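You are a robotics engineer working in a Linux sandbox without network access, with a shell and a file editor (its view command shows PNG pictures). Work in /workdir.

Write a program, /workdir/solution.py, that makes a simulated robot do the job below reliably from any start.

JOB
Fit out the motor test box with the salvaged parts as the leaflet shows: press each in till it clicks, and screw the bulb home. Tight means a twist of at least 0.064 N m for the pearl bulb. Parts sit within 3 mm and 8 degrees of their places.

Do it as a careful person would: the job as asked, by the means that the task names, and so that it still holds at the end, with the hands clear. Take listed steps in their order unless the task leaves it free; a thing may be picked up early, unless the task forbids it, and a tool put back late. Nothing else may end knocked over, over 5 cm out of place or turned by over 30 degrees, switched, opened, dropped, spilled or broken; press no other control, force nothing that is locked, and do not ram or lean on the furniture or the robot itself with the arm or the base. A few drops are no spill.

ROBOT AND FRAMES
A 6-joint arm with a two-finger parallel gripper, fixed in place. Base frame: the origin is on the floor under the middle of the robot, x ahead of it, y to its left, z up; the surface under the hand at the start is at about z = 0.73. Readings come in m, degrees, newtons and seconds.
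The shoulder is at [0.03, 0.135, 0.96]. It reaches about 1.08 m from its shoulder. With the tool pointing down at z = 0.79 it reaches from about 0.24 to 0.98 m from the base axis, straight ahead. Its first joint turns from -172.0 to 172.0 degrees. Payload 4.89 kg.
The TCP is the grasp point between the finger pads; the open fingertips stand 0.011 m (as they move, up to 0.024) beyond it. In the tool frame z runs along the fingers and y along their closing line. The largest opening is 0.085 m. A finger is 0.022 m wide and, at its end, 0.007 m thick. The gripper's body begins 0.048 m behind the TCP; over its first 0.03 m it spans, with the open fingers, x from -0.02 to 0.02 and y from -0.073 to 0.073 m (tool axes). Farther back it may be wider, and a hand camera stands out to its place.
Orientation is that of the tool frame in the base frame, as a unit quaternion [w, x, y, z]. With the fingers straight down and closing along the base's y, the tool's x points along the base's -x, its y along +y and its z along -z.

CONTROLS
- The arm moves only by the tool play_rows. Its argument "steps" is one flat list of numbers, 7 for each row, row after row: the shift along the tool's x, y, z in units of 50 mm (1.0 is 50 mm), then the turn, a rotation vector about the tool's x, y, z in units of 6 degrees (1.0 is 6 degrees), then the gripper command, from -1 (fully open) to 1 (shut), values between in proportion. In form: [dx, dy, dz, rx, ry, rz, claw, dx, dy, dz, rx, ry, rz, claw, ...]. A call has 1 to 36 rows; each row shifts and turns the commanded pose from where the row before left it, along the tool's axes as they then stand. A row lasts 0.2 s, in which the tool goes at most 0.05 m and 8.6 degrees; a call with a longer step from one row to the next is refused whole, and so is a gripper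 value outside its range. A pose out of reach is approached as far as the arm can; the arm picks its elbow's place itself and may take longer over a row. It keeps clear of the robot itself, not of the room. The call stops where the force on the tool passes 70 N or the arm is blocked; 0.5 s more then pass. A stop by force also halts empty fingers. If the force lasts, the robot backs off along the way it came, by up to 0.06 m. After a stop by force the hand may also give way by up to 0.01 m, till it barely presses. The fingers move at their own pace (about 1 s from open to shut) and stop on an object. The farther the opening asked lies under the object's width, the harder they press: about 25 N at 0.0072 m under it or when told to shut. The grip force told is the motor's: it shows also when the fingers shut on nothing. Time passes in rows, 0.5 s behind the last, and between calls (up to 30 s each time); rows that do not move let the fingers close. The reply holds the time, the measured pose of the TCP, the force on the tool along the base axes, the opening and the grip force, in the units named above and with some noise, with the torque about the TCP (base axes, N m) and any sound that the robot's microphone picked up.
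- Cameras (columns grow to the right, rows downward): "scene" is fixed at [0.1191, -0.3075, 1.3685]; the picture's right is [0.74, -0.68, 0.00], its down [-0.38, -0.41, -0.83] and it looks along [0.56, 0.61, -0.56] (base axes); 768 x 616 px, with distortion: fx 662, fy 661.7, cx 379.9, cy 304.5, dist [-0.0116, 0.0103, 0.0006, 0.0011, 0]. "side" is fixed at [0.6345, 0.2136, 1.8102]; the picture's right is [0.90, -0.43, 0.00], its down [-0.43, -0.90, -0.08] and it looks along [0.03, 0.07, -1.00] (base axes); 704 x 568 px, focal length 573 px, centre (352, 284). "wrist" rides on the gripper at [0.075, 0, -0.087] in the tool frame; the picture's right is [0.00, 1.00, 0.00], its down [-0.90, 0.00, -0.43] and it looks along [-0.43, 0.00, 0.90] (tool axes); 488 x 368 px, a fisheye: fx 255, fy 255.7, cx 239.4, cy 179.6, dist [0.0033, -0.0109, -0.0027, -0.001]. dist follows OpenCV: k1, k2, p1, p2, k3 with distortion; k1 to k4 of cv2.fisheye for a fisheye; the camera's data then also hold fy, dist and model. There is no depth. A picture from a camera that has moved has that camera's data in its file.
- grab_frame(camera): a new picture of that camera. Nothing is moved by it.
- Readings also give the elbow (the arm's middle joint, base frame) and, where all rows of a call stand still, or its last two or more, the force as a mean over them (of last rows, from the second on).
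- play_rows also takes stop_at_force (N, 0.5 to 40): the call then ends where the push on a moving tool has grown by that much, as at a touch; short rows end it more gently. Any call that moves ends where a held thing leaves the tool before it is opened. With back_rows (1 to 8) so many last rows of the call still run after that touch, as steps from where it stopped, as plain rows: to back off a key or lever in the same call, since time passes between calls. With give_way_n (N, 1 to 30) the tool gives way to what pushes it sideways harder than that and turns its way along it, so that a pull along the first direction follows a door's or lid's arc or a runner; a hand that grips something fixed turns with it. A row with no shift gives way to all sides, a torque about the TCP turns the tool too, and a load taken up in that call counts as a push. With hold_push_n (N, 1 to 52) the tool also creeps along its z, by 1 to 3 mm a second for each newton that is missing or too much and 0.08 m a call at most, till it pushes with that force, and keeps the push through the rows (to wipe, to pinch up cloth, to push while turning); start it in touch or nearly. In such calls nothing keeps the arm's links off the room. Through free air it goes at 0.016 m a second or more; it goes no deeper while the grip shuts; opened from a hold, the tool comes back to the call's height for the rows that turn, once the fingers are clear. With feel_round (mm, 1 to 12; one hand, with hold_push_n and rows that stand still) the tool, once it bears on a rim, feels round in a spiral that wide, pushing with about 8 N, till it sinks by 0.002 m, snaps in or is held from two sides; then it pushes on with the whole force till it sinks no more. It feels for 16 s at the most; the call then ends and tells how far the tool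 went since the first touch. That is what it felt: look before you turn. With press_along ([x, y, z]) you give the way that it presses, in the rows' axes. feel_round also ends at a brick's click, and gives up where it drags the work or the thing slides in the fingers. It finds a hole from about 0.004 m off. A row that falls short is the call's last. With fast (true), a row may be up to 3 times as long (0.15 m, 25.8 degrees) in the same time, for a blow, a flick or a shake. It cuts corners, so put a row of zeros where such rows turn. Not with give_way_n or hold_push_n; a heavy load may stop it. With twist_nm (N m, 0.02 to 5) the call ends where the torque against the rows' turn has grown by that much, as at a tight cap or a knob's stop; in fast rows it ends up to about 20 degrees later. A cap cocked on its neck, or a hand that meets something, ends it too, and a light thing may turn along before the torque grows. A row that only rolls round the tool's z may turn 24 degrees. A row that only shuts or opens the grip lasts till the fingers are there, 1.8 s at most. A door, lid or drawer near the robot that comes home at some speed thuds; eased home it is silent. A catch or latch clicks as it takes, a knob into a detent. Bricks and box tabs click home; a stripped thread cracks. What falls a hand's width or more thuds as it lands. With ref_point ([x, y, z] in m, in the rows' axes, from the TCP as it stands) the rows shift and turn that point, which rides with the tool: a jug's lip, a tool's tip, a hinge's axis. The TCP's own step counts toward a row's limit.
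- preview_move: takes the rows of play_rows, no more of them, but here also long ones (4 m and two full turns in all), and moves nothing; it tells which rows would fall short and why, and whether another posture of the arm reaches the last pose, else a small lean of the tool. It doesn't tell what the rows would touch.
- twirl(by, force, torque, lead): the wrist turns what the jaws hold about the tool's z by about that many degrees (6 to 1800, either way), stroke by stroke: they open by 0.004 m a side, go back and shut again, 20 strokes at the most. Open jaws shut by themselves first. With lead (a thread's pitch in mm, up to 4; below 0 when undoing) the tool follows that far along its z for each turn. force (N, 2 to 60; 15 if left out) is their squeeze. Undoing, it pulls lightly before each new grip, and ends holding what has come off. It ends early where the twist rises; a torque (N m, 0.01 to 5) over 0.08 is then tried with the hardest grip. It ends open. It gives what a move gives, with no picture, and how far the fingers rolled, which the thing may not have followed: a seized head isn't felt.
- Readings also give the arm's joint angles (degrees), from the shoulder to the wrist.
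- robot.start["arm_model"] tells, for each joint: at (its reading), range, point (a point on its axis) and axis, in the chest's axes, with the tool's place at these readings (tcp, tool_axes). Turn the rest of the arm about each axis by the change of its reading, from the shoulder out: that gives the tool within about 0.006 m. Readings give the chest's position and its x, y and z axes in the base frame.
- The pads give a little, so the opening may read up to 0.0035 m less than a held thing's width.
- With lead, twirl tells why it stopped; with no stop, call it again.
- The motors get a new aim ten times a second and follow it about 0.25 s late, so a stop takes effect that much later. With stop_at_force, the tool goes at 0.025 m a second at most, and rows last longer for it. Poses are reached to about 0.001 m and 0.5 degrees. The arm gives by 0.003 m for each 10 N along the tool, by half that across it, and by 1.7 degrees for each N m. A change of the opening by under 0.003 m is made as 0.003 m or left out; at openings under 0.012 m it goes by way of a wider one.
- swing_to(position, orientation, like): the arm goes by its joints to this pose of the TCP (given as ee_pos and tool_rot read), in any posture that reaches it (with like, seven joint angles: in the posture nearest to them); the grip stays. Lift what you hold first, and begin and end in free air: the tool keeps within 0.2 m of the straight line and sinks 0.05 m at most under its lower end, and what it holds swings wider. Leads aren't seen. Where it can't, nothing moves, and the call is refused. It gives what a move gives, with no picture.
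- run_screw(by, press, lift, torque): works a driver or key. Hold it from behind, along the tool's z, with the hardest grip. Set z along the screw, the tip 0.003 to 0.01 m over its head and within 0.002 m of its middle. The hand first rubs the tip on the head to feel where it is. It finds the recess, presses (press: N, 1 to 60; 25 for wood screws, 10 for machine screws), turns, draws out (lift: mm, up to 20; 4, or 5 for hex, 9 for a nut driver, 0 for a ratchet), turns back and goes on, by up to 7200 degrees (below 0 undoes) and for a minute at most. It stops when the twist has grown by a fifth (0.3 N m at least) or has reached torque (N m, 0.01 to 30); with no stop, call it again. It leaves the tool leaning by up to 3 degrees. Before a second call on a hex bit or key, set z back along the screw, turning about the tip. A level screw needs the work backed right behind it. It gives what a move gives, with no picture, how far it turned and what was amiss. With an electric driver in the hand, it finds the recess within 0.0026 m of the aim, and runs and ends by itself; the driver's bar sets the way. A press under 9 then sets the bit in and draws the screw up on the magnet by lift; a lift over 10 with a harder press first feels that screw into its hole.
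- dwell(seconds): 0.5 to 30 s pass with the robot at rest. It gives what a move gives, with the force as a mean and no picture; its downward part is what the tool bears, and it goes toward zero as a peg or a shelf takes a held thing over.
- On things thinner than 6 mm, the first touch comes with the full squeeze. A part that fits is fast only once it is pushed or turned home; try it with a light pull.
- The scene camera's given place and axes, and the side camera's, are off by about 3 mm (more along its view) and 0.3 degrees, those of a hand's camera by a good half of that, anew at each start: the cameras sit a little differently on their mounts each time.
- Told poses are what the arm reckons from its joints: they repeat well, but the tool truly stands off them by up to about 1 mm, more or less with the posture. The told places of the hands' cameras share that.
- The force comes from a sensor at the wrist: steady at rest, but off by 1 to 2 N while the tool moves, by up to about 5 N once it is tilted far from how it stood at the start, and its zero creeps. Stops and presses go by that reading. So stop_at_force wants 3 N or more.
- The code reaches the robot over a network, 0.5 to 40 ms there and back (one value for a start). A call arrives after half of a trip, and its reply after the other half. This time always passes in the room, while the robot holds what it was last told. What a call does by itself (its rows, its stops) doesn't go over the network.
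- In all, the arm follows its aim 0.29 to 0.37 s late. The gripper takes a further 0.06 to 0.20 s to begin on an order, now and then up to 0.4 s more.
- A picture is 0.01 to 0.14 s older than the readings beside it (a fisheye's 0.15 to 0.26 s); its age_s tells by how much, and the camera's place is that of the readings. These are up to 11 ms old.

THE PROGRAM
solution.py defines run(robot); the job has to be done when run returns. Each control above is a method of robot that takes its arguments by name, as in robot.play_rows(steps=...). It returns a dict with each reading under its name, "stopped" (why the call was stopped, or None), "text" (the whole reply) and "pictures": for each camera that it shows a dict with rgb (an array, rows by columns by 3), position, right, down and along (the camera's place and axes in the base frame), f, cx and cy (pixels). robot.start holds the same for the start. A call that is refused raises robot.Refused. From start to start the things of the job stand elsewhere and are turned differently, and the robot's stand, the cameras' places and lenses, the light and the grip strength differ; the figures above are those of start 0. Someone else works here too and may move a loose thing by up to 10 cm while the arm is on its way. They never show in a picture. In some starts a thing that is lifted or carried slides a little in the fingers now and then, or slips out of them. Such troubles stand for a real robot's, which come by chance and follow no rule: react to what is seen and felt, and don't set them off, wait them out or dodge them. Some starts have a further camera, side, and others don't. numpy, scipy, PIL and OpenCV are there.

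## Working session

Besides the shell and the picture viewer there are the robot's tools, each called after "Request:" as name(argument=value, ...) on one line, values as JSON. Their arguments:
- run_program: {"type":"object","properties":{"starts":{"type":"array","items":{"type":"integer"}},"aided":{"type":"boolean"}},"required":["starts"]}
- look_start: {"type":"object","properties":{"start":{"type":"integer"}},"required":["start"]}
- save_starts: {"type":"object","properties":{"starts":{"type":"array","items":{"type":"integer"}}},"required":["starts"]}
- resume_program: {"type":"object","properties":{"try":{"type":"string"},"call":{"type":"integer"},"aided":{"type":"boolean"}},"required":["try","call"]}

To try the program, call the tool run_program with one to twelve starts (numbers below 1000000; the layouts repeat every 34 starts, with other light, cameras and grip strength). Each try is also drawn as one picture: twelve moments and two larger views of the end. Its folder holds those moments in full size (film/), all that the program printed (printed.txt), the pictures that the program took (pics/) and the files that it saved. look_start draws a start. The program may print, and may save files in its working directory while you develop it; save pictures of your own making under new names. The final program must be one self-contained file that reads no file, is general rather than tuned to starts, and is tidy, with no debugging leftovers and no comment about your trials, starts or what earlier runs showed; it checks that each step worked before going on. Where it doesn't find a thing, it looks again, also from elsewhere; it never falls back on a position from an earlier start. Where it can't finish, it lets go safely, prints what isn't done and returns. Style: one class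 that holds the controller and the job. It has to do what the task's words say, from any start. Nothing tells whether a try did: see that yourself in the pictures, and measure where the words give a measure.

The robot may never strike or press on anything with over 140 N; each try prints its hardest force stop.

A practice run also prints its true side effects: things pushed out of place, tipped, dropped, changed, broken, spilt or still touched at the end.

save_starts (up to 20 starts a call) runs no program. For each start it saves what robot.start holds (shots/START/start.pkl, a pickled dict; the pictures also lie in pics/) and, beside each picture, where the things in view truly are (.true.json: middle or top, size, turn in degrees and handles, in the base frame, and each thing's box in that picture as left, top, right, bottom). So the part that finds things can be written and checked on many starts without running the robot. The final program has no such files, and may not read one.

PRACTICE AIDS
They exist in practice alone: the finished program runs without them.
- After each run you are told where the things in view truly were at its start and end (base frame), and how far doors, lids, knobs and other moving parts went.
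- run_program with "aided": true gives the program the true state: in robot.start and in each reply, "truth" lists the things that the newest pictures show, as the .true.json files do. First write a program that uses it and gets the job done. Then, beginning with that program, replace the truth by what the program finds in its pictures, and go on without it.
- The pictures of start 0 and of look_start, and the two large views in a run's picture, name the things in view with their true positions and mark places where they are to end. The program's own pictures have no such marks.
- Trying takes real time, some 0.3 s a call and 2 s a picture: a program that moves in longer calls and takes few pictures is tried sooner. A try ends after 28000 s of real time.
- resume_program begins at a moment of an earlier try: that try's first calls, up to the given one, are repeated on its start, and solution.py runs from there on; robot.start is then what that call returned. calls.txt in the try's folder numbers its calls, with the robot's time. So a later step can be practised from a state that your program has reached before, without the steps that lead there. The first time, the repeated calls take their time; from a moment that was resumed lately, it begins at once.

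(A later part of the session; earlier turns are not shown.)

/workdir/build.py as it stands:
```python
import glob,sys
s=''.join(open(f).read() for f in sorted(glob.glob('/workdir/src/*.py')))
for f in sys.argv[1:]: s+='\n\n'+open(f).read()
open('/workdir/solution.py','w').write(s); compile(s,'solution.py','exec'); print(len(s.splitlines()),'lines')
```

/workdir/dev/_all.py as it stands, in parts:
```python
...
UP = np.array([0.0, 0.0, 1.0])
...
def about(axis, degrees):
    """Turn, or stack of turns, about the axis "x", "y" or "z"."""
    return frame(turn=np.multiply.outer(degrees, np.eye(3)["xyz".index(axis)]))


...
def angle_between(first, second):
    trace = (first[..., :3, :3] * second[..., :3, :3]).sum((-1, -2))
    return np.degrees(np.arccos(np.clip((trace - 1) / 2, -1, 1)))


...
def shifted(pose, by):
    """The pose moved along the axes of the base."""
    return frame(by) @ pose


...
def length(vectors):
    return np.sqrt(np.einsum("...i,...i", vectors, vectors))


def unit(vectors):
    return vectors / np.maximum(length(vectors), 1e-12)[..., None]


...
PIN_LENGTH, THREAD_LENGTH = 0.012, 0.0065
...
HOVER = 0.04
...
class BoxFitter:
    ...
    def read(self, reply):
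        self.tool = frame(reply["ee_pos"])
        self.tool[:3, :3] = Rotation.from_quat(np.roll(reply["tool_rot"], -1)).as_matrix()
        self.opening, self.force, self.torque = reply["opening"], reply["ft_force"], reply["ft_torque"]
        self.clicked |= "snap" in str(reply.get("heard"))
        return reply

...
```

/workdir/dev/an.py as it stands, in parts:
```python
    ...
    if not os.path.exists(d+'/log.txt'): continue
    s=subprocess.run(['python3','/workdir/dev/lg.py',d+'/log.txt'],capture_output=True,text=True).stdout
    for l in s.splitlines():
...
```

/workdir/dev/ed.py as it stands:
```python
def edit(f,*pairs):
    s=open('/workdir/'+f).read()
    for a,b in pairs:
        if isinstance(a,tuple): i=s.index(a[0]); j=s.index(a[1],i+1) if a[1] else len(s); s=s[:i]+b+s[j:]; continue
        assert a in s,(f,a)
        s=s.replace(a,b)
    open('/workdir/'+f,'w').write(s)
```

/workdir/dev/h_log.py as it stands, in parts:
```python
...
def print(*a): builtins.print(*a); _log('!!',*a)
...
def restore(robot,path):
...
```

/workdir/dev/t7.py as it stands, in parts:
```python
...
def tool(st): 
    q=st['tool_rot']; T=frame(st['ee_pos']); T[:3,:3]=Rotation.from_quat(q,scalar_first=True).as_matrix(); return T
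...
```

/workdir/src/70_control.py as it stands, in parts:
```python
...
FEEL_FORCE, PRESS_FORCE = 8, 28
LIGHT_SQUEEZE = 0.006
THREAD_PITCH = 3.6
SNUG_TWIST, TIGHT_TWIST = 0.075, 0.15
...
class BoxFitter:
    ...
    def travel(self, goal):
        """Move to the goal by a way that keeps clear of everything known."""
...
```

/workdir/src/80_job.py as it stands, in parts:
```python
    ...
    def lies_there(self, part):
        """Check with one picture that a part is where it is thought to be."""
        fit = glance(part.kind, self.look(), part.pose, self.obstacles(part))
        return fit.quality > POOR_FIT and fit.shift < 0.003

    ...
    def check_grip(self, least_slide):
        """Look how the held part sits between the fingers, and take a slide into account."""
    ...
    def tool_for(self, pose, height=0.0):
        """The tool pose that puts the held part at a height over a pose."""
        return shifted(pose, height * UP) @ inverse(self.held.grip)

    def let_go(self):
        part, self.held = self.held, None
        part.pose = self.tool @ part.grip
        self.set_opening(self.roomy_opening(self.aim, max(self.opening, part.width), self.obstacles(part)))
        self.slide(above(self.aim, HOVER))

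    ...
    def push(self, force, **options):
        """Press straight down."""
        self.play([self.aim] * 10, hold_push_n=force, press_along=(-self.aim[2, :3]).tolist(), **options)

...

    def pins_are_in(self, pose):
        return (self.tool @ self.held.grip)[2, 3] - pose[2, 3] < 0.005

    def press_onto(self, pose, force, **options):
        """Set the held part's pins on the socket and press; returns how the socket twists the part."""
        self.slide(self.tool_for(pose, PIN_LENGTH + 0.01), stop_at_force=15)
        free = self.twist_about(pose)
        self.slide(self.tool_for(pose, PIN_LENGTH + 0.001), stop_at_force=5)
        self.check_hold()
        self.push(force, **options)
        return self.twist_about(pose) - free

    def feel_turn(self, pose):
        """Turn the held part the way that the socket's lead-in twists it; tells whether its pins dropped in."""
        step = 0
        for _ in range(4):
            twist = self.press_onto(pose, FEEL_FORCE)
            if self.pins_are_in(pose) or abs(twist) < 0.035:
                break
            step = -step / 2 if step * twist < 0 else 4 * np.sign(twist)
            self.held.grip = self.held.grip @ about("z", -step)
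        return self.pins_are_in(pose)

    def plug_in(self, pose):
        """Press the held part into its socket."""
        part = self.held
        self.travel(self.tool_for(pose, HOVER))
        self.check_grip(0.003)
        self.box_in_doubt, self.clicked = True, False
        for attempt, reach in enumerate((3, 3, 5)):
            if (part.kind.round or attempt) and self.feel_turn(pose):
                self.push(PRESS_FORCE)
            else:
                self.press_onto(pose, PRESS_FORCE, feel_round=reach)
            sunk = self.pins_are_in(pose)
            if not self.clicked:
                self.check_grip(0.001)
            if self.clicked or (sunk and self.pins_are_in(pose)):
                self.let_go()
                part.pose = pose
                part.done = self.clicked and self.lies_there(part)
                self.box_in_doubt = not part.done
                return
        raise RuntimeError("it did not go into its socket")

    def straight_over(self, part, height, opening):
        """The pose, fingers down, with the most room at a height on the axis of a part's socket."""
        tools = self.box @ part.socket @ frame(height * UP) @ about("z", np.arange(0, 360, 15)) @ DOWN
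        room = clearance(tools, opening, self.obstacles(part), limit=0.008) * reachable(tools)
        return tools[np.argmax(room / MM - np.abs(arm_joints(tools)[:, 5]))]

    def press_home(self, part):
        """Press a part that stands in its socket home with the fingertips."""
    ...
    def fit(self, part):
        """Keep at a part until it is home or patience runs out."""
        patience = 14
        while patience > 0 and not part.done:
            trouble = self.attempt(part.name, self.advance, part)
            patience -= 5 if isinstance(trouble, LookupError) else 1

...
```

```bash
cd /workdir && grep -l "press_home" runs/*/log.txt; for f in $(grep -l "press_home" runs/01[3-9]*/log.txt runs/02*/log.txt); do echo $f; grep -B7 -A3 "press_home" $f | cut -c1-250 | head -24; done | head -80; cat runs/01[5-7]*/log.txt runs/023*/log.txt | grep "'hold_push_n': 28" | grep -c snap;  cat runs/01[5-7]*/log.txt runs/023*/log.txt | grep "'hold_push_n': 28" | grep -v snap | cut -c1-260
```

```text
runs/013_start34/log.txt
runs/013_start41/log.txt
runs/013_start43/log.txt
runs/013_start62/log.txt
runs/015_start14/log.txt
runs/017_start16/log.txt
runs/017_start31/log.txt
runs/023_start34/log.txt
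runs/013_start34/log.txt
[319 609 p104]   measure 4 views q0.59 lead 5 at [ 35.6 304.3  11.7] ERR [-0.1 -0.7  0.2] tilt 0/0 yaw -5
[319 609 p104]   pick -> socket worth 1.11 width 34 lean 0,0
[322 619 p105]   lies_there True q0.46 shift 1.1 ERR [-0.1 -0.7  0.2] tilt 0/0 yaw -5
[328 632 p106]   in hand ERR [ 0.6 -0.2  0.5] tilt 0/0 yaw -5 
[330 642 p106]       play_rows {'hold_push_n': 28, 'feel_round': 3} stopped in row 10: it sank and bears again, or is held from two sides; ('first touch', [0.0011, 0.0016, -0.0053]) ('mean force', [-2.11, 0.04, 8.55]) ('opening', 0.0336)
[332 646 p106] == grey capacitor
[339 657 p109]   measure 3 views q0.48 lead 0 at [63.4 21.1 53.9] ERR [-0.  -0.4  0. ] tilt 0/2 yaw -40
[339 657 p109]   press_home
[343 671 p109]       play_rows {'hold_push_n': 28}  ('mean force', [9.22, 1.68, 9.09]) ('opening', 0.0336)
[344 673 p109] == bulb
[346 678 p109] !! bulb: the arm did not arrive (None)
runs/013_start41/log.txt
[717 1138 p320]   measure 3 views q0.63 lead 100 at [-209.7  259.2   12.7] ERR [ 0.5 -0.3 -1.5] tilt 90/90 yaw -0
[717 1138 p320]   pick -> socket worth 0.15 width 23 lean 45,45
[720 1148 p321]   lies_there True q0.62 shift 0.4 ERR [ 0.5 -0.3 -1.5] tilt 90/90 yaw -0
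[726 1161 p322]   in hand ERR [-3.4 -0.1 -0.4] tilt 0/2 yaw -0 
[728 1172 p322]       play_rows {'hold_push_n': 28, 'feel_round': 3} stopped in row 10: it sank and bears again, or is held from two sides; ('first touch', [0.0053, -0.0008, -0.0081]) ('mean force', [-1.74, 2.36, 9.1]) ('opening', 0.0228)
[730 1175 p322] == blue relay
[737 1184 p325]   measure 3 views q0.65 lead 74 at [  -4.8 -121.9   54.1] ERR [-0.2 -0.3 -1. ] tilt 0/1 yaw 0
[737 1184 p325]   press_home
[741 1196 p325]       play_rows {'hold_push_n': 28}  ('mean force', [-3.03, -1.9, 13.13]) ('opening', 0.0253)
[742 1198 p325] == black relay
[744 1202 p325] !! black relay: the arm did not arrive (None)
runs/013_start43/log.txt
[153 300 p55]   measure 3 views q0.72 lead 100 at [  26.9 -205.3   15.8] ERR [ 0.4 -0.  -0.1] tilt 63/62 yaw 1
[153 300 p55]   pick -> socket worth -0.21 width 36 lean 33,30
[156 307 p56]   lies_there True q0.63 shift 0.4 ERR [ 0.4 -0.  -0.1] tilt 63/62 yaw 1
[162 320 p57]   in hand ERR [-0.2 -1.9  0. ] tilt 0/2 yaw -0 
[164 326 p57]       play_rows {'hold_push_n': 28, 'feel_round': 3} stopped in row 10: it sank and bears again, or is held from two sides; ('first touch', [-0.0004, 0.0035, -0.008]) ('mean force', [0.43, -0.84, 8.11]) ('opening', 0.036)
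[166 330 p57] == fuse
[173 338 p60]   measure 3 views q0.54 lead 100 at [-5.3 66.3 55.1] ERR [ 0.2 -0.3 -0.4] tilt 0/0 yaw -0
[173 338 p60]   press_home
[175 343 p60]       play_rows {} stopped in row 10: the held thing left the tool; the commanded pose is ('mean force', [-0.62, -0.15, -0.75]) ('opening', 0.0)
[175 343 p60] !! fuse: the arm did not arrive (stopped in row 10: the held thing left the tool; the commanded pose is now the measured one)
[176 346 p60] == fuse
--
[1074 2226 p408]   measure 3 views q0.62 lead 100 at [  41.  -375.3   13. ] ERR [ 0.   0.2 -0.9] tilt 90/90 yaw 1
[1074 2226 p408]   pick -> socket worth 0.17 width 23 lean 45,45
[1077 2233 p409]   lies_there True q0.45 shift 0.3 ERR [ 0.   0.2 -0.9] tilt 90/90 yaw 1
[1083 2246 p410]   in hand ERR [0.6 0.1 0.3] tilt 0/0 yaw 0 
[1085 2263 p410]       play_rows {'hold_push_n': 28, 'feel_round': 3} stopped in row 10: it sank and bears again, or is held from two sides; ('first touch', [-0.0041, -0.0031, -0.0085]) ('mean force', [-0.05, 0.86, 8.96]) ('opening', 0.0228)
[1087 2266 p410] == blue relay
[1094 2274 p413]   measure 3 views q0.71 lead 78 at [  -5.8 -124.3   54.7] ERR [-0.1 -0.9 -0.7] tilt 3/3 yaw -0
[1094 2274 p413]   press_home
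[1097 2281 p413]       play_rows {'stop_at_force': 4} stopped in row 11: the force on the tool changed by as much as was ask ('opening', 0.0)
[1098 2283 p413]       play_rows {'hold_push_n': 28}  ('heard', 'snap') ('mean force', [-2.51, -1.62, 20.93]) ('opening', 0.0)
[1099 2285 p413] == black relay
runs/013_start62/log.txt
[472 767 p186]   lies_there True q0.52 shift 0.2 ERR [ 0.  -0.4 -0.5] tilt 0/0 yaw 0
[478 778 p187]   in hand ERR [ 0.4 -0.5 -0.4] tilt 0/0 yaw -12 
[480 788 p187]       play_rows {'hold_push_n': 28, 'feel_round': 3} stopped in row 10: it sank and bears again, or is held from two sides; ('first touch', [-0.0026, -0.0004, -0.0012]) ('mean force', [-0.54, 0.24, 8.52]) ('opening', 0.0236)
[482 789 p188]   in hand ERR [-0.1 -0.7  0.9] tilt 0/5 yaw -9 
[484 808 p188]       play_rows {'hold_push_n': 28, 'feel_round': 3}  ('first touch', [0.001, -0.0002, -0.0143]) ('mean force', [-0.98, -0.29, 11.83]) ('opening', 0.0236)
[486 810 p188] == pilot light
[493 820 p191]   measure 3 views q0.61 lead 0 at [  62.3 -122.1   52.1] ERR [-0.2 -0.3 -0.4] tilt 0/1 yaw 70
[493 820 p191]   press_home
[496 829 p191]       play_rows {'stop_at_force': 4} stopped in row 11: the force on the tool changed by as much as was ask ('opening', 0.0)
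[497 832 p191]       play_rows {'hold_push_n': 28}  ('heard', 'snap') ('mean force', [-6.24, 0.79, 23.25]) ('opening', 0.0)
[498 833 p191] == yellow capacitor
runs/015_start14/log.txt
[267 551 p79]       play_rows {'hold_push_n': 28}  ('mean force', [-2.9, 1.6, 23.08]) ('opening', 0.0339)
[268 551 p80]   in hand q0.52 shift 0.3 ERR [-0.1 -0.  -0.5] tilt 1/0 yaw -4 
[271 560 p80]       play_rows {'hold_push_n': 28, 'feel_round': 5} stopped in row 10: it sank and bears again, or is held from two sides; ('first touch', [-0.0013, -0.0014, -0.0041]) ('mean force', [-0.68, 1.45, 8.64]) ('opening', 0.0339)
[272 560 p81]   in hand q0.54 shift 0.4 ERR [ 0.2 -0.1  0.2] tilt 3/3 yaw -4 
[274 564 p81] == grey capacitor
[284 581 p85]   box True [-0.1 -0.   0.2] -0.00
[290 590 p88]   measure 3 views q0.59 lead 0 at [60.4 19.2 54.9] ERR [ 0.7 -0.5  0.7] tilt 0/3 yaw -4
[290 590 p88]   press_home
[294 602 p88]       play_rows {'stop_at_force': 4} stopped in row 11: the force on the tool changed by as much as was ask ('opening', 0.0)
[295 604 p88]       play_rows {'hold_push_n': 28}  ('heard', 'snap') ('mean force', [-0.3, 1.0, 20.93]) ('opening', 0.0)
[298 608 p89]   lies_there True q0.48 shift 0.1 ERR [ 0.1 -0.2  0.6] tilt 0/0 yaw -1
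runs/017_start16/log.txt
[82 140 p34]   lies_there True q0.64 shift 0.3 ERR [-0.6 -0.2 -1. ] tilt 91/90 yaw 0
[87 152 p35]   in hand q0.60 shift 1.7 ERR [-0.9  0.1  0.5] tilt 0/1 yaw -0 
[90 173 p35]       play_rows {'hold_push_n': 28, 'feel_round': 3}  ('first touch', [-0.0013, 0.0014, -0.0005]) ('mean force', [-1.77, -1.55, 8.0]) ('opening', 0.0318)
[91 173 p36]   in hand q0.55 shift 1.2 ERR [ 1.1 -0.2 -0.4] tilt 2/1 yaw -0 
[93 176 p36] == jumper link
[103 191 p40]   box True [-0.1 -0.   0.2] 0.03
[109 198 p43]   measure 3 views q0.75 lead 53 at [-68.3  94.4  50.5] ERR [ 0.3 -0.4 -0.6] tilt 0/0 yaw 0
313
[213 436 p64]       play_rows {'hold_push_n': 28, 'feel_round': 3} stopped in row 10: it sank and bears again, or is held from two sides; ('first touch', [0.0001, 0.0032, -0.0008]) ('mean force', [-1.1, -0.95, 9.19]) ('opening', 0.0235)
[217 442 p65]       play_rows {'hold_push_n': 28}  ('mean force', [-4.72, 0.46, 23.37]) ('opening', 0.0235)
[263 546 p78]       play_rows {'hold_push_n': 28, 'feel_round': 3} stopped in row 10: it sank and bears again, or is held from two sides; ('first touch', [-0.0003, -0.0023, -0.0012]) ('mean force', [-0.56, 2.04, 8.96]) ('opening', 0.0339)
[267 551 p79]       play_rows {'hold_push_n': 28}  ('mean force', [-2.9, 1.6, 23.08]) ('opening', 0.0339)
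[271 560 p80]       play_rows {'hold_push_n': 28, 'feel_round': 5} stopped in row 10: it sank and bears again, or is held from two sides; ('first touch', [-0.0013, -0.0014, -0.0041]) ('mean force', [-0.68, 1.45, 8.64]) ('opening', 0.0339)
[262 538 p75]       play_rows {'hold_push_n': 28, 'feel_round': 3} stopped in row 10: it sank and bears again, or is held from two sides; ('first touch', [-0.0018, -0.0009, -0.0003]) ('mean force', [-0.6, 0.09, 8.08]) ('opening', 0.0256)
[318 654 p92]       play_rows {'hold_push_n': 28, 'feel_round': 3} stopped in row 10: it sank and bears again, or is held from two sides; ('first touch', [0.0001, 0.0024, -0.0005]) ('mean force', [-0.88, -0.98, 7.33]) ('opening', 0.0335)
[349 713 p103]       play_rows {'hold_push_n': 28, 'feel_round': 3} stopped in row 10: it sank and bears again, or is held from two sides; ('first touch', [-0.0026, -0.0007, -0.0008]) ('mean force', [-1.29, 0.6, 7.53]) ('opening', 0.0335)
[630 1094 p235]       play_rows {'hold_push_n': 28, 'feel_round': 3} stopped in row 10: it sank and bears again, or is held from two sides; ('first touch', [0.0002, 0.0027, -0.0006]) ('mean force', [-1.88, -0.68, 7.95]) ('opening', 0.0336)
[634 1099 p236]       play_rows {'hold_push_n': 28}  ('mean force', [-5.89, -0.77, 21.86]) ('opening', 0.0336)
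[638 1115 p237]       play_rows {'hold_push_n': 28, 'feel_round': 5} stopped in row 10: it sank and bears again, or is held from two sides; ('first touch', [0.0027, 0.0025, -0.0024]) ('mean force', [-0.54, -0.44, 9.45]) ('opening', 0.0336)
[125 253 p40]       play_rows {'hold_push_n': 28, 'feel_round': 3} stopped in row 10: it sank and bears again, or is held from two sides; ('first touch', [0.0003, 0.0054, -0.0071]) ('mean force', [-3.41, 1.24, 9.08]) ('opening', 0.0361)
[129 259 p41]       play_rows {'hold_push_n': 28}  ('mean force', [-6.03, 0.71, 21.01]) ('opening', 0.0361)
[133 278 p42]       play_rows {'hold_push_n': 28, 'feel_round': 5}  ('first touch', [-0.0001, -0.0022, -0.0032]) ('mean force', [-1.67, 1.31, 7.69]) ('opening', 0.0361)
[372 749 p112]       play_rows {'hold_push_n': 28, 'feel_round': 3} stopped in row 10: it sank and bears again, or is held from two sides; ('first touch', [-0.0015, -0.0006, -0.0002]) ('mean force', [-0.41, 0.16, 8.04]) ('opening', 0.026)
[324 715 p92]       play_rows {'hold_push_n': 28, 'feel_round': 3}  ('first touch', [-0.003, 0.0023, -0.0025]) ('mean force', [0.25, 1.26, 7.79]) ('opening', 0.0336)
[239 482 p74]       play_rows {'hold_push_n': 28, 'feel_round': 3} stopped in row 10: it sank and bears again, or is held from two sides; ('first touch', [-0.0003, 0.0019, -0.0003]) ('mean force', [-1.58, -1.02, 8.93]) ('opening', 0.0256)
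[90 173 p35]       play_rows {'hold_push_n': 28, 'feel_round': 3}  ('first touch', [-0.0013, 0.0014, -0.0005]) ('mean force', [-1.77, -1.55, 8.0]) ('opening', 0.0318)
[445 840 p140]       play_rows {'hold_push_n': 28, 'feel_round': 3} stopped in row 10: it sank and bears again, or is held from two sides; ('first touch', [-0.002, -0.0005, -0.0005]) ('mean force', [-0.65, -0.08, 8.1]) ('opening', 0.0255)
[452 855 p141]       play_rows {'hold_push_n': 28, 'feel_round': 3} stopped in row 10: it sank and bears again, or is held from two sides; ('first touch', [-0.0016, -0.001, -0.0005]) ('mean force', [0.04, 0.66, 7.97]) ('opening', 0.0255)
[63 146 p22]       play_rows {'hold_push_n': 28, 'feel_round': 3}  ('first touch', [-0.0006, 0.0011, -0.0007]) ('mean force', [2.01, -0.05, 6.81]) ('opening', 0.032)
[239 450 p82]       play_rows {'hold_push_n': 28, 'feel_round': 3} stopped in row 10: it sank and bears again, or is held from two sides; ('first touch', [-0.0027, -0.0022, -0.031]) ('mean force', [1.05, 0.91, 8.7]) ('opening', 0.0359)
[488 925 p147]       play_rows {'hold_push_n': 28, 'feel_round': 3}  ('first touch', [-0.002, 0.0008, -0.0016]) ('mean force', [2.07, 0.99, 7.82]) ('opening', 0.0359)
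[495 950 p148]       play_rows {'hold_push_n': 28, 'feel_round': 3} stopped in row 10: it sank and bears again, or is held from two sides; ('first touch', [-0.0038, -0.0003, -0.0152]) ('mean force', [2.24, 0.92, 9.18]) ('opening', 0.0359)
[542 1050 p162]       play_rows {'hold_push_n': 28, 'feel_round': 3} stopped in row 10: it sank and bears again, or is held from two sides; ('first touch', [0.0016, 0.0005, -0.0212]) ('mean force', [-0.91, 0.96, 8.98]) ('opening', 0.0359)
[186 414 p54]       play_rows {'hold_push_n': 28, 'feel_round': 3} stopped in row 10: it sank and bears again, or is held from two sides; ('first touch', [0.0006, 0.0032, -0.0209]) ('mean force', [-1.28, 0.27, 6.74]) ('opening', 0.0359)
[299 646 p86]       play_rows {'hold_push_n': 28, 'feel_round': 3} stopped in row 10: it sank and bears again, or is held from two sides; ('first touch', [0.0017, 0.0009, -0.001]) ('mean force', [0.69, -0.29, 8.43]) ('opening', 0.0237)
[252 532 p74]       play_rows {'hold_push_n': 28}  ('mean force', [-5.68, -3.67, 23.65]) ('opening', 0.0)
[279 598 p80]       play_rows {'hold_push_n': 28, 'feel_round': 3} stopped in row 10: it sank and bears again, or is held from two sides; ('first touch', [0.0129, 0.0009, -0.0142]) ('mean force', [-0.87, 0.37, 11.5]) ('opening', 0.0235)
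```

```bash
cd /workdir && cat > dev/t43.py <<'E'
import glob,re,collections
S=collections.defaultdict(list)
for f in sorted(glob.glob('runs/01[5-7]*/log.txt')+glob.glob('runs/023*/log.txt')+glob.glob('runs/029*/log.txt')+glob.glob('runs/0[3-9]*/log.txt')):
    for step in open(f).read().split('] == ')[1:]:
        name=step.split('\n')[0]
        m=re.search(r'pick -> socket worth (\S+) width (\d+) lean (\S+)',step)
        if not m or 'hold_push' not in step: continue
        p=[l for l in step.splitlines() if "'hold_push_n': 28" in l]
        if not p: continue
        S[name,int(m[2])].append((float(m[1]),m[3],'snap' in p[0],'snap' in p[-1],f.split('/')[1]))
for k,v in sorted(S.items()):
    print(k,len(v),'first ok',sum(x[2] for x in v),'last ok',sum(x[3] for x in v),[(x[0],x[1],x[4]) for x in v if not x[2]])
print([(x[0],x[1]) for x in S['fuse',36] if x[2]])
E
python3 dev/t43.py | cut -c1-400
```

```text
('black relay', 29) 28 first ok 28 last ok 28 []
('blue relay', 23) 14 first ok 14 last ok 14 []
('blue relay', 25) 20 first ok 20 last ok 20 []
('fuse', 15) 28 first ok 28 last ok 28 []
('fuse', 20) 12 first ok 12 last ok 12 []
('fuse', 36) 51 first ok 46 last ok 46 [(-0.64, '68,30', '015_start41'), (-0.74, '30,68', '017_start32'), (-1.05, '38,60', '017_start32'), (-0.75, '68,30', '017_start32'), (-0.98, '68,30', '023_start32')]
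('fuse', 44) 15 first ok 15 last ok 15 []
('grey capacitor', 34) 32 first ok 27 last ok 27 [(0.93, '30,30', '015_start14'), (1.11, '0,0', '015_start2'), (1.02, '20,23', '015_start2'), (1.11, '0,0', '015_start34'), (-0.47, '47,45', '015_start5')]
('jumper link', 13) 43 first ok 43 last ok 43 []
('jumper link', 32) 24 first ok 22 last ok 22 [(-0.46, '39,52', '017_start16'), (-0.42, '46,45', '017_start31')]
('pilot light', 24) 29 first ok 26 last ok 28 [(0.53, '0,0', '015_start14'), (0.53, '0,0', '023_start32'), (-0.04, '48,15', '023_start34')]
('yellow capacitor', 26) 30 first ok 26 last ok 27 [(1.11, '0,0', '015_start2'), (1.11, '0,0', '015_start41'), (1.11, '0,0', '015_start8'), (1.11, '0,0', '017_start22')]
[(-0.67, '68,30'), (-0.66, '68,30'), (-1.01, '38,60'), (-0.52, '1,52'), (-0.74, '39,60'), (-0.66, '68,30'), (-0.7, '68,30'), (-0.89, '32,68'), (-0.63, '68,30'), (-0.73, '68,30'), (-0.75, '68,30'), (-0.68, '31,68'), (-0.24, '34,30'), (-0.07, '8,52'), (-0.78, '38,60'), (-0.79, '38,60'), (-0.77, '38,60'), (-0.73, '39,60'), (-0.8, '69,30'), (-0.75, '37,60'), (-0.75, '39,60'), (-0.73, '38,60'), (-0.75,
```

```bash
cd /workdir && cat > /tmp/e.py <<'E'
import sys; sys.path.insert(0,'/workdir/dev')
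from ed import edit
edit('src/80_job.py',(('    def pins_are_in','    def press_onto'),'''    def depth_in(self, pose):
        """How deep the held part's pins stand in their socket."""
        offset = (self.tool @ self.held.grip)[:3, 3] - pose[:3, 3]
        if length(offset[:2]) > 0.008 or offset[2] < -0.003:
            raise RuntimeError("it has turned between the fingers")
        return PIN_LENGTH - offset[2]

'''),(('    def feel_turn','    def straight_over'),'''    def feel_turn(self, pose):
        """Dab the held part on its socket and turn it as the lead-in twists it; tells whether its pins dropped in."""
        step = 0
        for _ in range(4):
            twist = self.press_onto(pose, FEEL_FORCE)
            if self.depth_in(pose) > ENTERED or abs(twist) < 0.035:
                break
            step = -step / 2 if step * twist < 0 else 4 * np.sign(twist)
            self.held.grip = self.held.grip @ about("z", -step)
        return self.depth_in(pose) > ENTERED

    def feel_across(self, pose):
        """Dab the held part on its socket along the way that it can swing between the fingers; tells the same."""
        across = unit(np.cross(self.aim[:3, 1], UP))
        for aside in (0, 0.0025, -0.0025):
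            self.press_onto(shifted(pose, aside * across), FEEL_FORCE)
            if self.depth_in(pose) > ENTERED:
                return True
        return False

    def plug_in(self, pose):
        """Press the held part into its socket."""
        part = self.held
        self.travel(self.tool_for(pose, HOVER))
        self.check_grip(0.003)
        self.box_in_doubt, self.clicked = True, False
        for attempt, reach in enumerate((3, 3, 5)):
            if (self.feel_turn if part.kind.round or attempt == 1 else self.feel_across)(pose):
                self.push(PRESS_FORCE)
            else:
                self.press_onto(pose, PRESS_FORCE, feel_round=reach)
            deep = self.clicked or self.depth_in(pose) > 2 * ENTERED
            if not self.clicked:
                self.check_grip(0.001)
            if self.clicked or (deep and self.depth_in(pose) > 2 * ENTERED):
                self.let_go()
                part.pose = pose
                part.done = self.clicked and self.lies_there(part)
                self.box_in_doubt = not part.done
                return
        raise RuntimeError("it did not go into its socket")

'''))
edit('src/70_control.py',('LIGHT_SQUEEZE = 0.006\n','ENTERED = 0.0035\nLIGHT_SQUEEZE = 0.006\n'))
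E
python3 /tmp/e.py && cat > dev/h_exp.py <<'E'
import os
def run(robot):
    st=os.getcwd().split('start')[-1]
    f,p=restore(robot,{'32':'/workdir/runs/023_start32/hand_183.pkl','34':'/workdir/runs/023_start34/hand_270.pkl'}[st])
    S=f.box@p.socket@about('z',[0,180]); pose=S[angle_between(S,f.tool@p.grip).argmin()]
    f.attempt('x',f.plug_in,pose)
    f.fit(p)
    builtins.print(p.done)
E
python3 build.py dev/h_log.py dev/h_exp.py
```

```text
1900 lines
```

Request:
resume_program(try="023_start32", call=183, aided=true)

```text
start 32: the program ran to its end; ended at 430 s after 21 calls; force stops 0; side effects: none; picture: runs/029_start32/film.png
truly, at the start (base frame, m): porcelain fuse middle [0.572, 0.156, 0.765], turned -90.0 degrees; porcelain fuse middle [0.564, 0.595, 0.752], turned 61.0 degrees; porcelain fuse middle [0.736, -0.009, 0.74], turned -32.0 degrees; black relay middle [0.61, 0.585, 0.764], turned -90.0 degrees; blue relay middle [0.595, 0.108, 0.761], turned 99.0 degrees; grey capacitor middle [0.771, 0.744, 0.747], turned -15.0 degrees; yellow capacitor middle [0.747, 0.175, 0.77], turned 134.0 degrees; green pilot light middle [0.43, 0.595, 0.753], turned 90.0 degrees; red jumper link middle [0.566, 0.72, 0.736], turned 31.0 degrees; red jumper link middle [0.551, 0.053, 0.76], turned -143.0 degrees; pearl bulb middle [0.7, 0.585, 0.778], turned -90.0 degrees; motor test box middle [0.62, 0.37, 0.773], turned -90.0 degrees; fittings board middle [0.61, 0.37, 0.745], turned -90.0 degrees; leaflet middle [0.881, 0.395, 0.863], turned -90.0 degrees
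truly, at the end (base frame, m): porcelain fuse middle [0.615, 0.38, 0.799], turned -90.0 degrees; porcelain fuse middle [0.615, 0.436, 0.8], turned 90.0 degrees; porcelain fuse middle [0.615, 0.492, 0.8], turned 90.0 degrees; black relay middle [0.61, 0.585, 0.764], turned -90.0 degrees; blue relay middle [0.593, 0.108, 0.761], turned 99.0 degrees; grey capacitor middle [0.771, 0.744, 0.747], turned -15.0 degrees; yellow capacitor middle [0.746, 0.175, 0.77], turned 134.0 degrees; green pilot light middle [0.43, 0.595, 0.753], turned 90.0 degrees; red jumper link middle [0.552, 0.464, 0.797], turned -91.0 degrees; red jumper link middle [0.551, 0.282, 0.797], turned 90.0 degrees; pearl bulb middle [0.7, 0.585, 0.778], turned -90.0 degrees; motor test box middle [0.619, 0.37, 0.773], turned -90.0 degrees; fittings board middle [0.609, 0.37, 0.745], turned -90.0 degrees; leaflet middle [0.881, 0.395, 0.863], turned -90.0 degrees
True
```

```bash
cd /workdir && cut -c1-220 runs/029_start32/log.txt
```

```text
[186 399 p1]   in hand q0.50 shift 1.7 ERR [ 0.6 -1.1  0. ] tilt 0/2 yaw 0 
[189 404 p1]       play_rows {'hold_push_n': 8}  ('mean force', [-2.83, -0.19, 7.17]) ('opening', 0.0359)
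[192 410 p1]       play_rows {'hold_push_n': 8}  ('mean force', [-2.64, -0.6, 7.33]) ('opening', 0.0359)
[195 415 p1]       play_rows {'hold_push_n': 8}  ('mean force', [-3.02, -0.08, 5.3]) ('opening', 0.0359)
[196 418 p1]       play_rows {'hold_push_n': 28}  ('mean force', [-3.9, 0.61, 22.91]) ('opening', 0.0359)
[197 418 p2]   in hand q0.44 shift 5.0 ERR [ 1.  -2.   4.1] tilt 1/8 yaw 0 ERR [ 1.  -1.1 -0.8] tilt 1/8 yaw 0
[199 420 p2]       play_rows {'stop_at_force': 5} stopped in row 2: the force on the tool changed by as much as was aske ('opening', 0.0359)
[200 423 p2]       play_rows {'hold_push_n': 8}  ('mean force', [-1.99, -0.26, 5.24]) ('opening', 0.0359)
[201 426 p2]       play_rows {'hold_push_n': 28}  ('heard', 'snap') ('mean force', [-3.62, 0.45, 22.5]) ('opening', 0.0359)
[204 430 p3]   lies_there True q0.58 shift 0.4 ERR [ 0.6 -0.1  0.4] tilt 0/0 yaw 0
```

Request:
resume_program(try="023_start34", call=270, aided=true)

```text
start 34: the program ran to its end; ended at 601 s after 18 calls; force stops 0; side effects: none; picture: runs/030_start34/film.png
truly, at the start (base frame, m): porcelain fuse middle [0.817, 0.063, 0.741], turned -3.0 degrees; porcelain fuse middle [0.479, 0.614, 0.752], turned -130.0 degrees; porcelain fuse middle [0.811, -0.037, 0.75], turned 12.0 degrees; black relay middle [0.707, 0.474, 0.756], turned 25.0 degrees; blue relay middle [0.742, -0.085, 0.742], turned -4.0 degrees; grey capacitor middle [0.705, 0.574, 0.776], turned -144.0 degrees; yellow capacitor middle [0.679, 0.089, 0.768], turned 60.0 degrees; green pilot light middle [0.551, 0.532, 0.757], turned -9.0 degrees; red jumper link middle [0.635, 0.634, 0.736], turned 24.0 degrees; red jumper link middle [0.476, 0.07, 0.748], turned -57.0 degrees;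 pearl bulb middle [0.75, 0.485, 0.778], turned -90.0 degrees
truly, at the end (base frame, m): porcelain fuse middle [0.665, 0.336, 0.799], turned 90.0 degrees; porcelain fuse middle [0.665, 0.392, 0.799], turned 90.0 degrees; porcelain fuse middle [0.665, 0.28, 0.799], turned -90.0 degrees; black relay middle [0.665, 0.215, 0.799], turned -90.0 degrees; blue relay middle [0.665, 0.148, 0.798], turned -90.0 degrees; grey capacitor middle [0.705, 0.574, 0.776], turned -144.0 degrees; yellow capacitor middle [0.678, 0.089, 0.768], turned 56.0 degrees; green pilot light middle [0.732, 0.148, 0.802], turned -90.0 degrees; red jumper link middle [0.602, 0.364, 0.797], turned -90.0 degrees; red jumper link middle [0.602, 0.182, 0.797], turned -90.0 degrees; pearl bulb middle [0.75, 0.485, 0.778], turned -90.0 degrees; motor test box middle [0.67, 0.27, 0.773], turned -90.0 degrees; fittings board middle [0.66, 0.27, 0.745], turned -90.0 degrees; leaflet middle [0.928, 0.353, 0.863], turned -93.0 degrees
True
```

```bash
cd /workdir && cut -c1-260 runs/030_start34/log.txt
```

```text
[273 571 p1]   in hand q0.53 shift 1.7 ERR [ 0.5  0.1 -1.6] tilt 0/1 yaw 11 
[276 576 p1]       play_rows {'hold_push_n': 8}  ('mean force', [-1.21, 1.11, 7.52]) ('opening', 0.0235)
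[279 582 p1]       play_rows {'hold_push_n': 8}  ('mean force', [-1.94, 0.59, 7.16]) ('opening', 0.0235)
[282 587 p1]       play_rows {'hold_push_n': 8}  ('mean force', [-2.93, 0.09, 7.01]) ('opening', 0.0235)
[285 598 p1]       play_rows {'hold_push_n': 28, 'feel_round': 3} stopped in row 10: it sank and bears again, or is held from two sides; ('heard', 'snap') ('first touch', [-0.0006, 0.0011, -0.012]) ('mean force', [-1.8, 1.8, 9.45]) ('opening', 0.0235)
[288 601 p2]   lies_there True q0.51 shift 0.4 ERR [ 0.3 -0.3  0. ] tilt 0/0 yaw 0
```

```bash
cd /workdir && python3 build.py dev/h_log.py
```

```text
1890 lines
```

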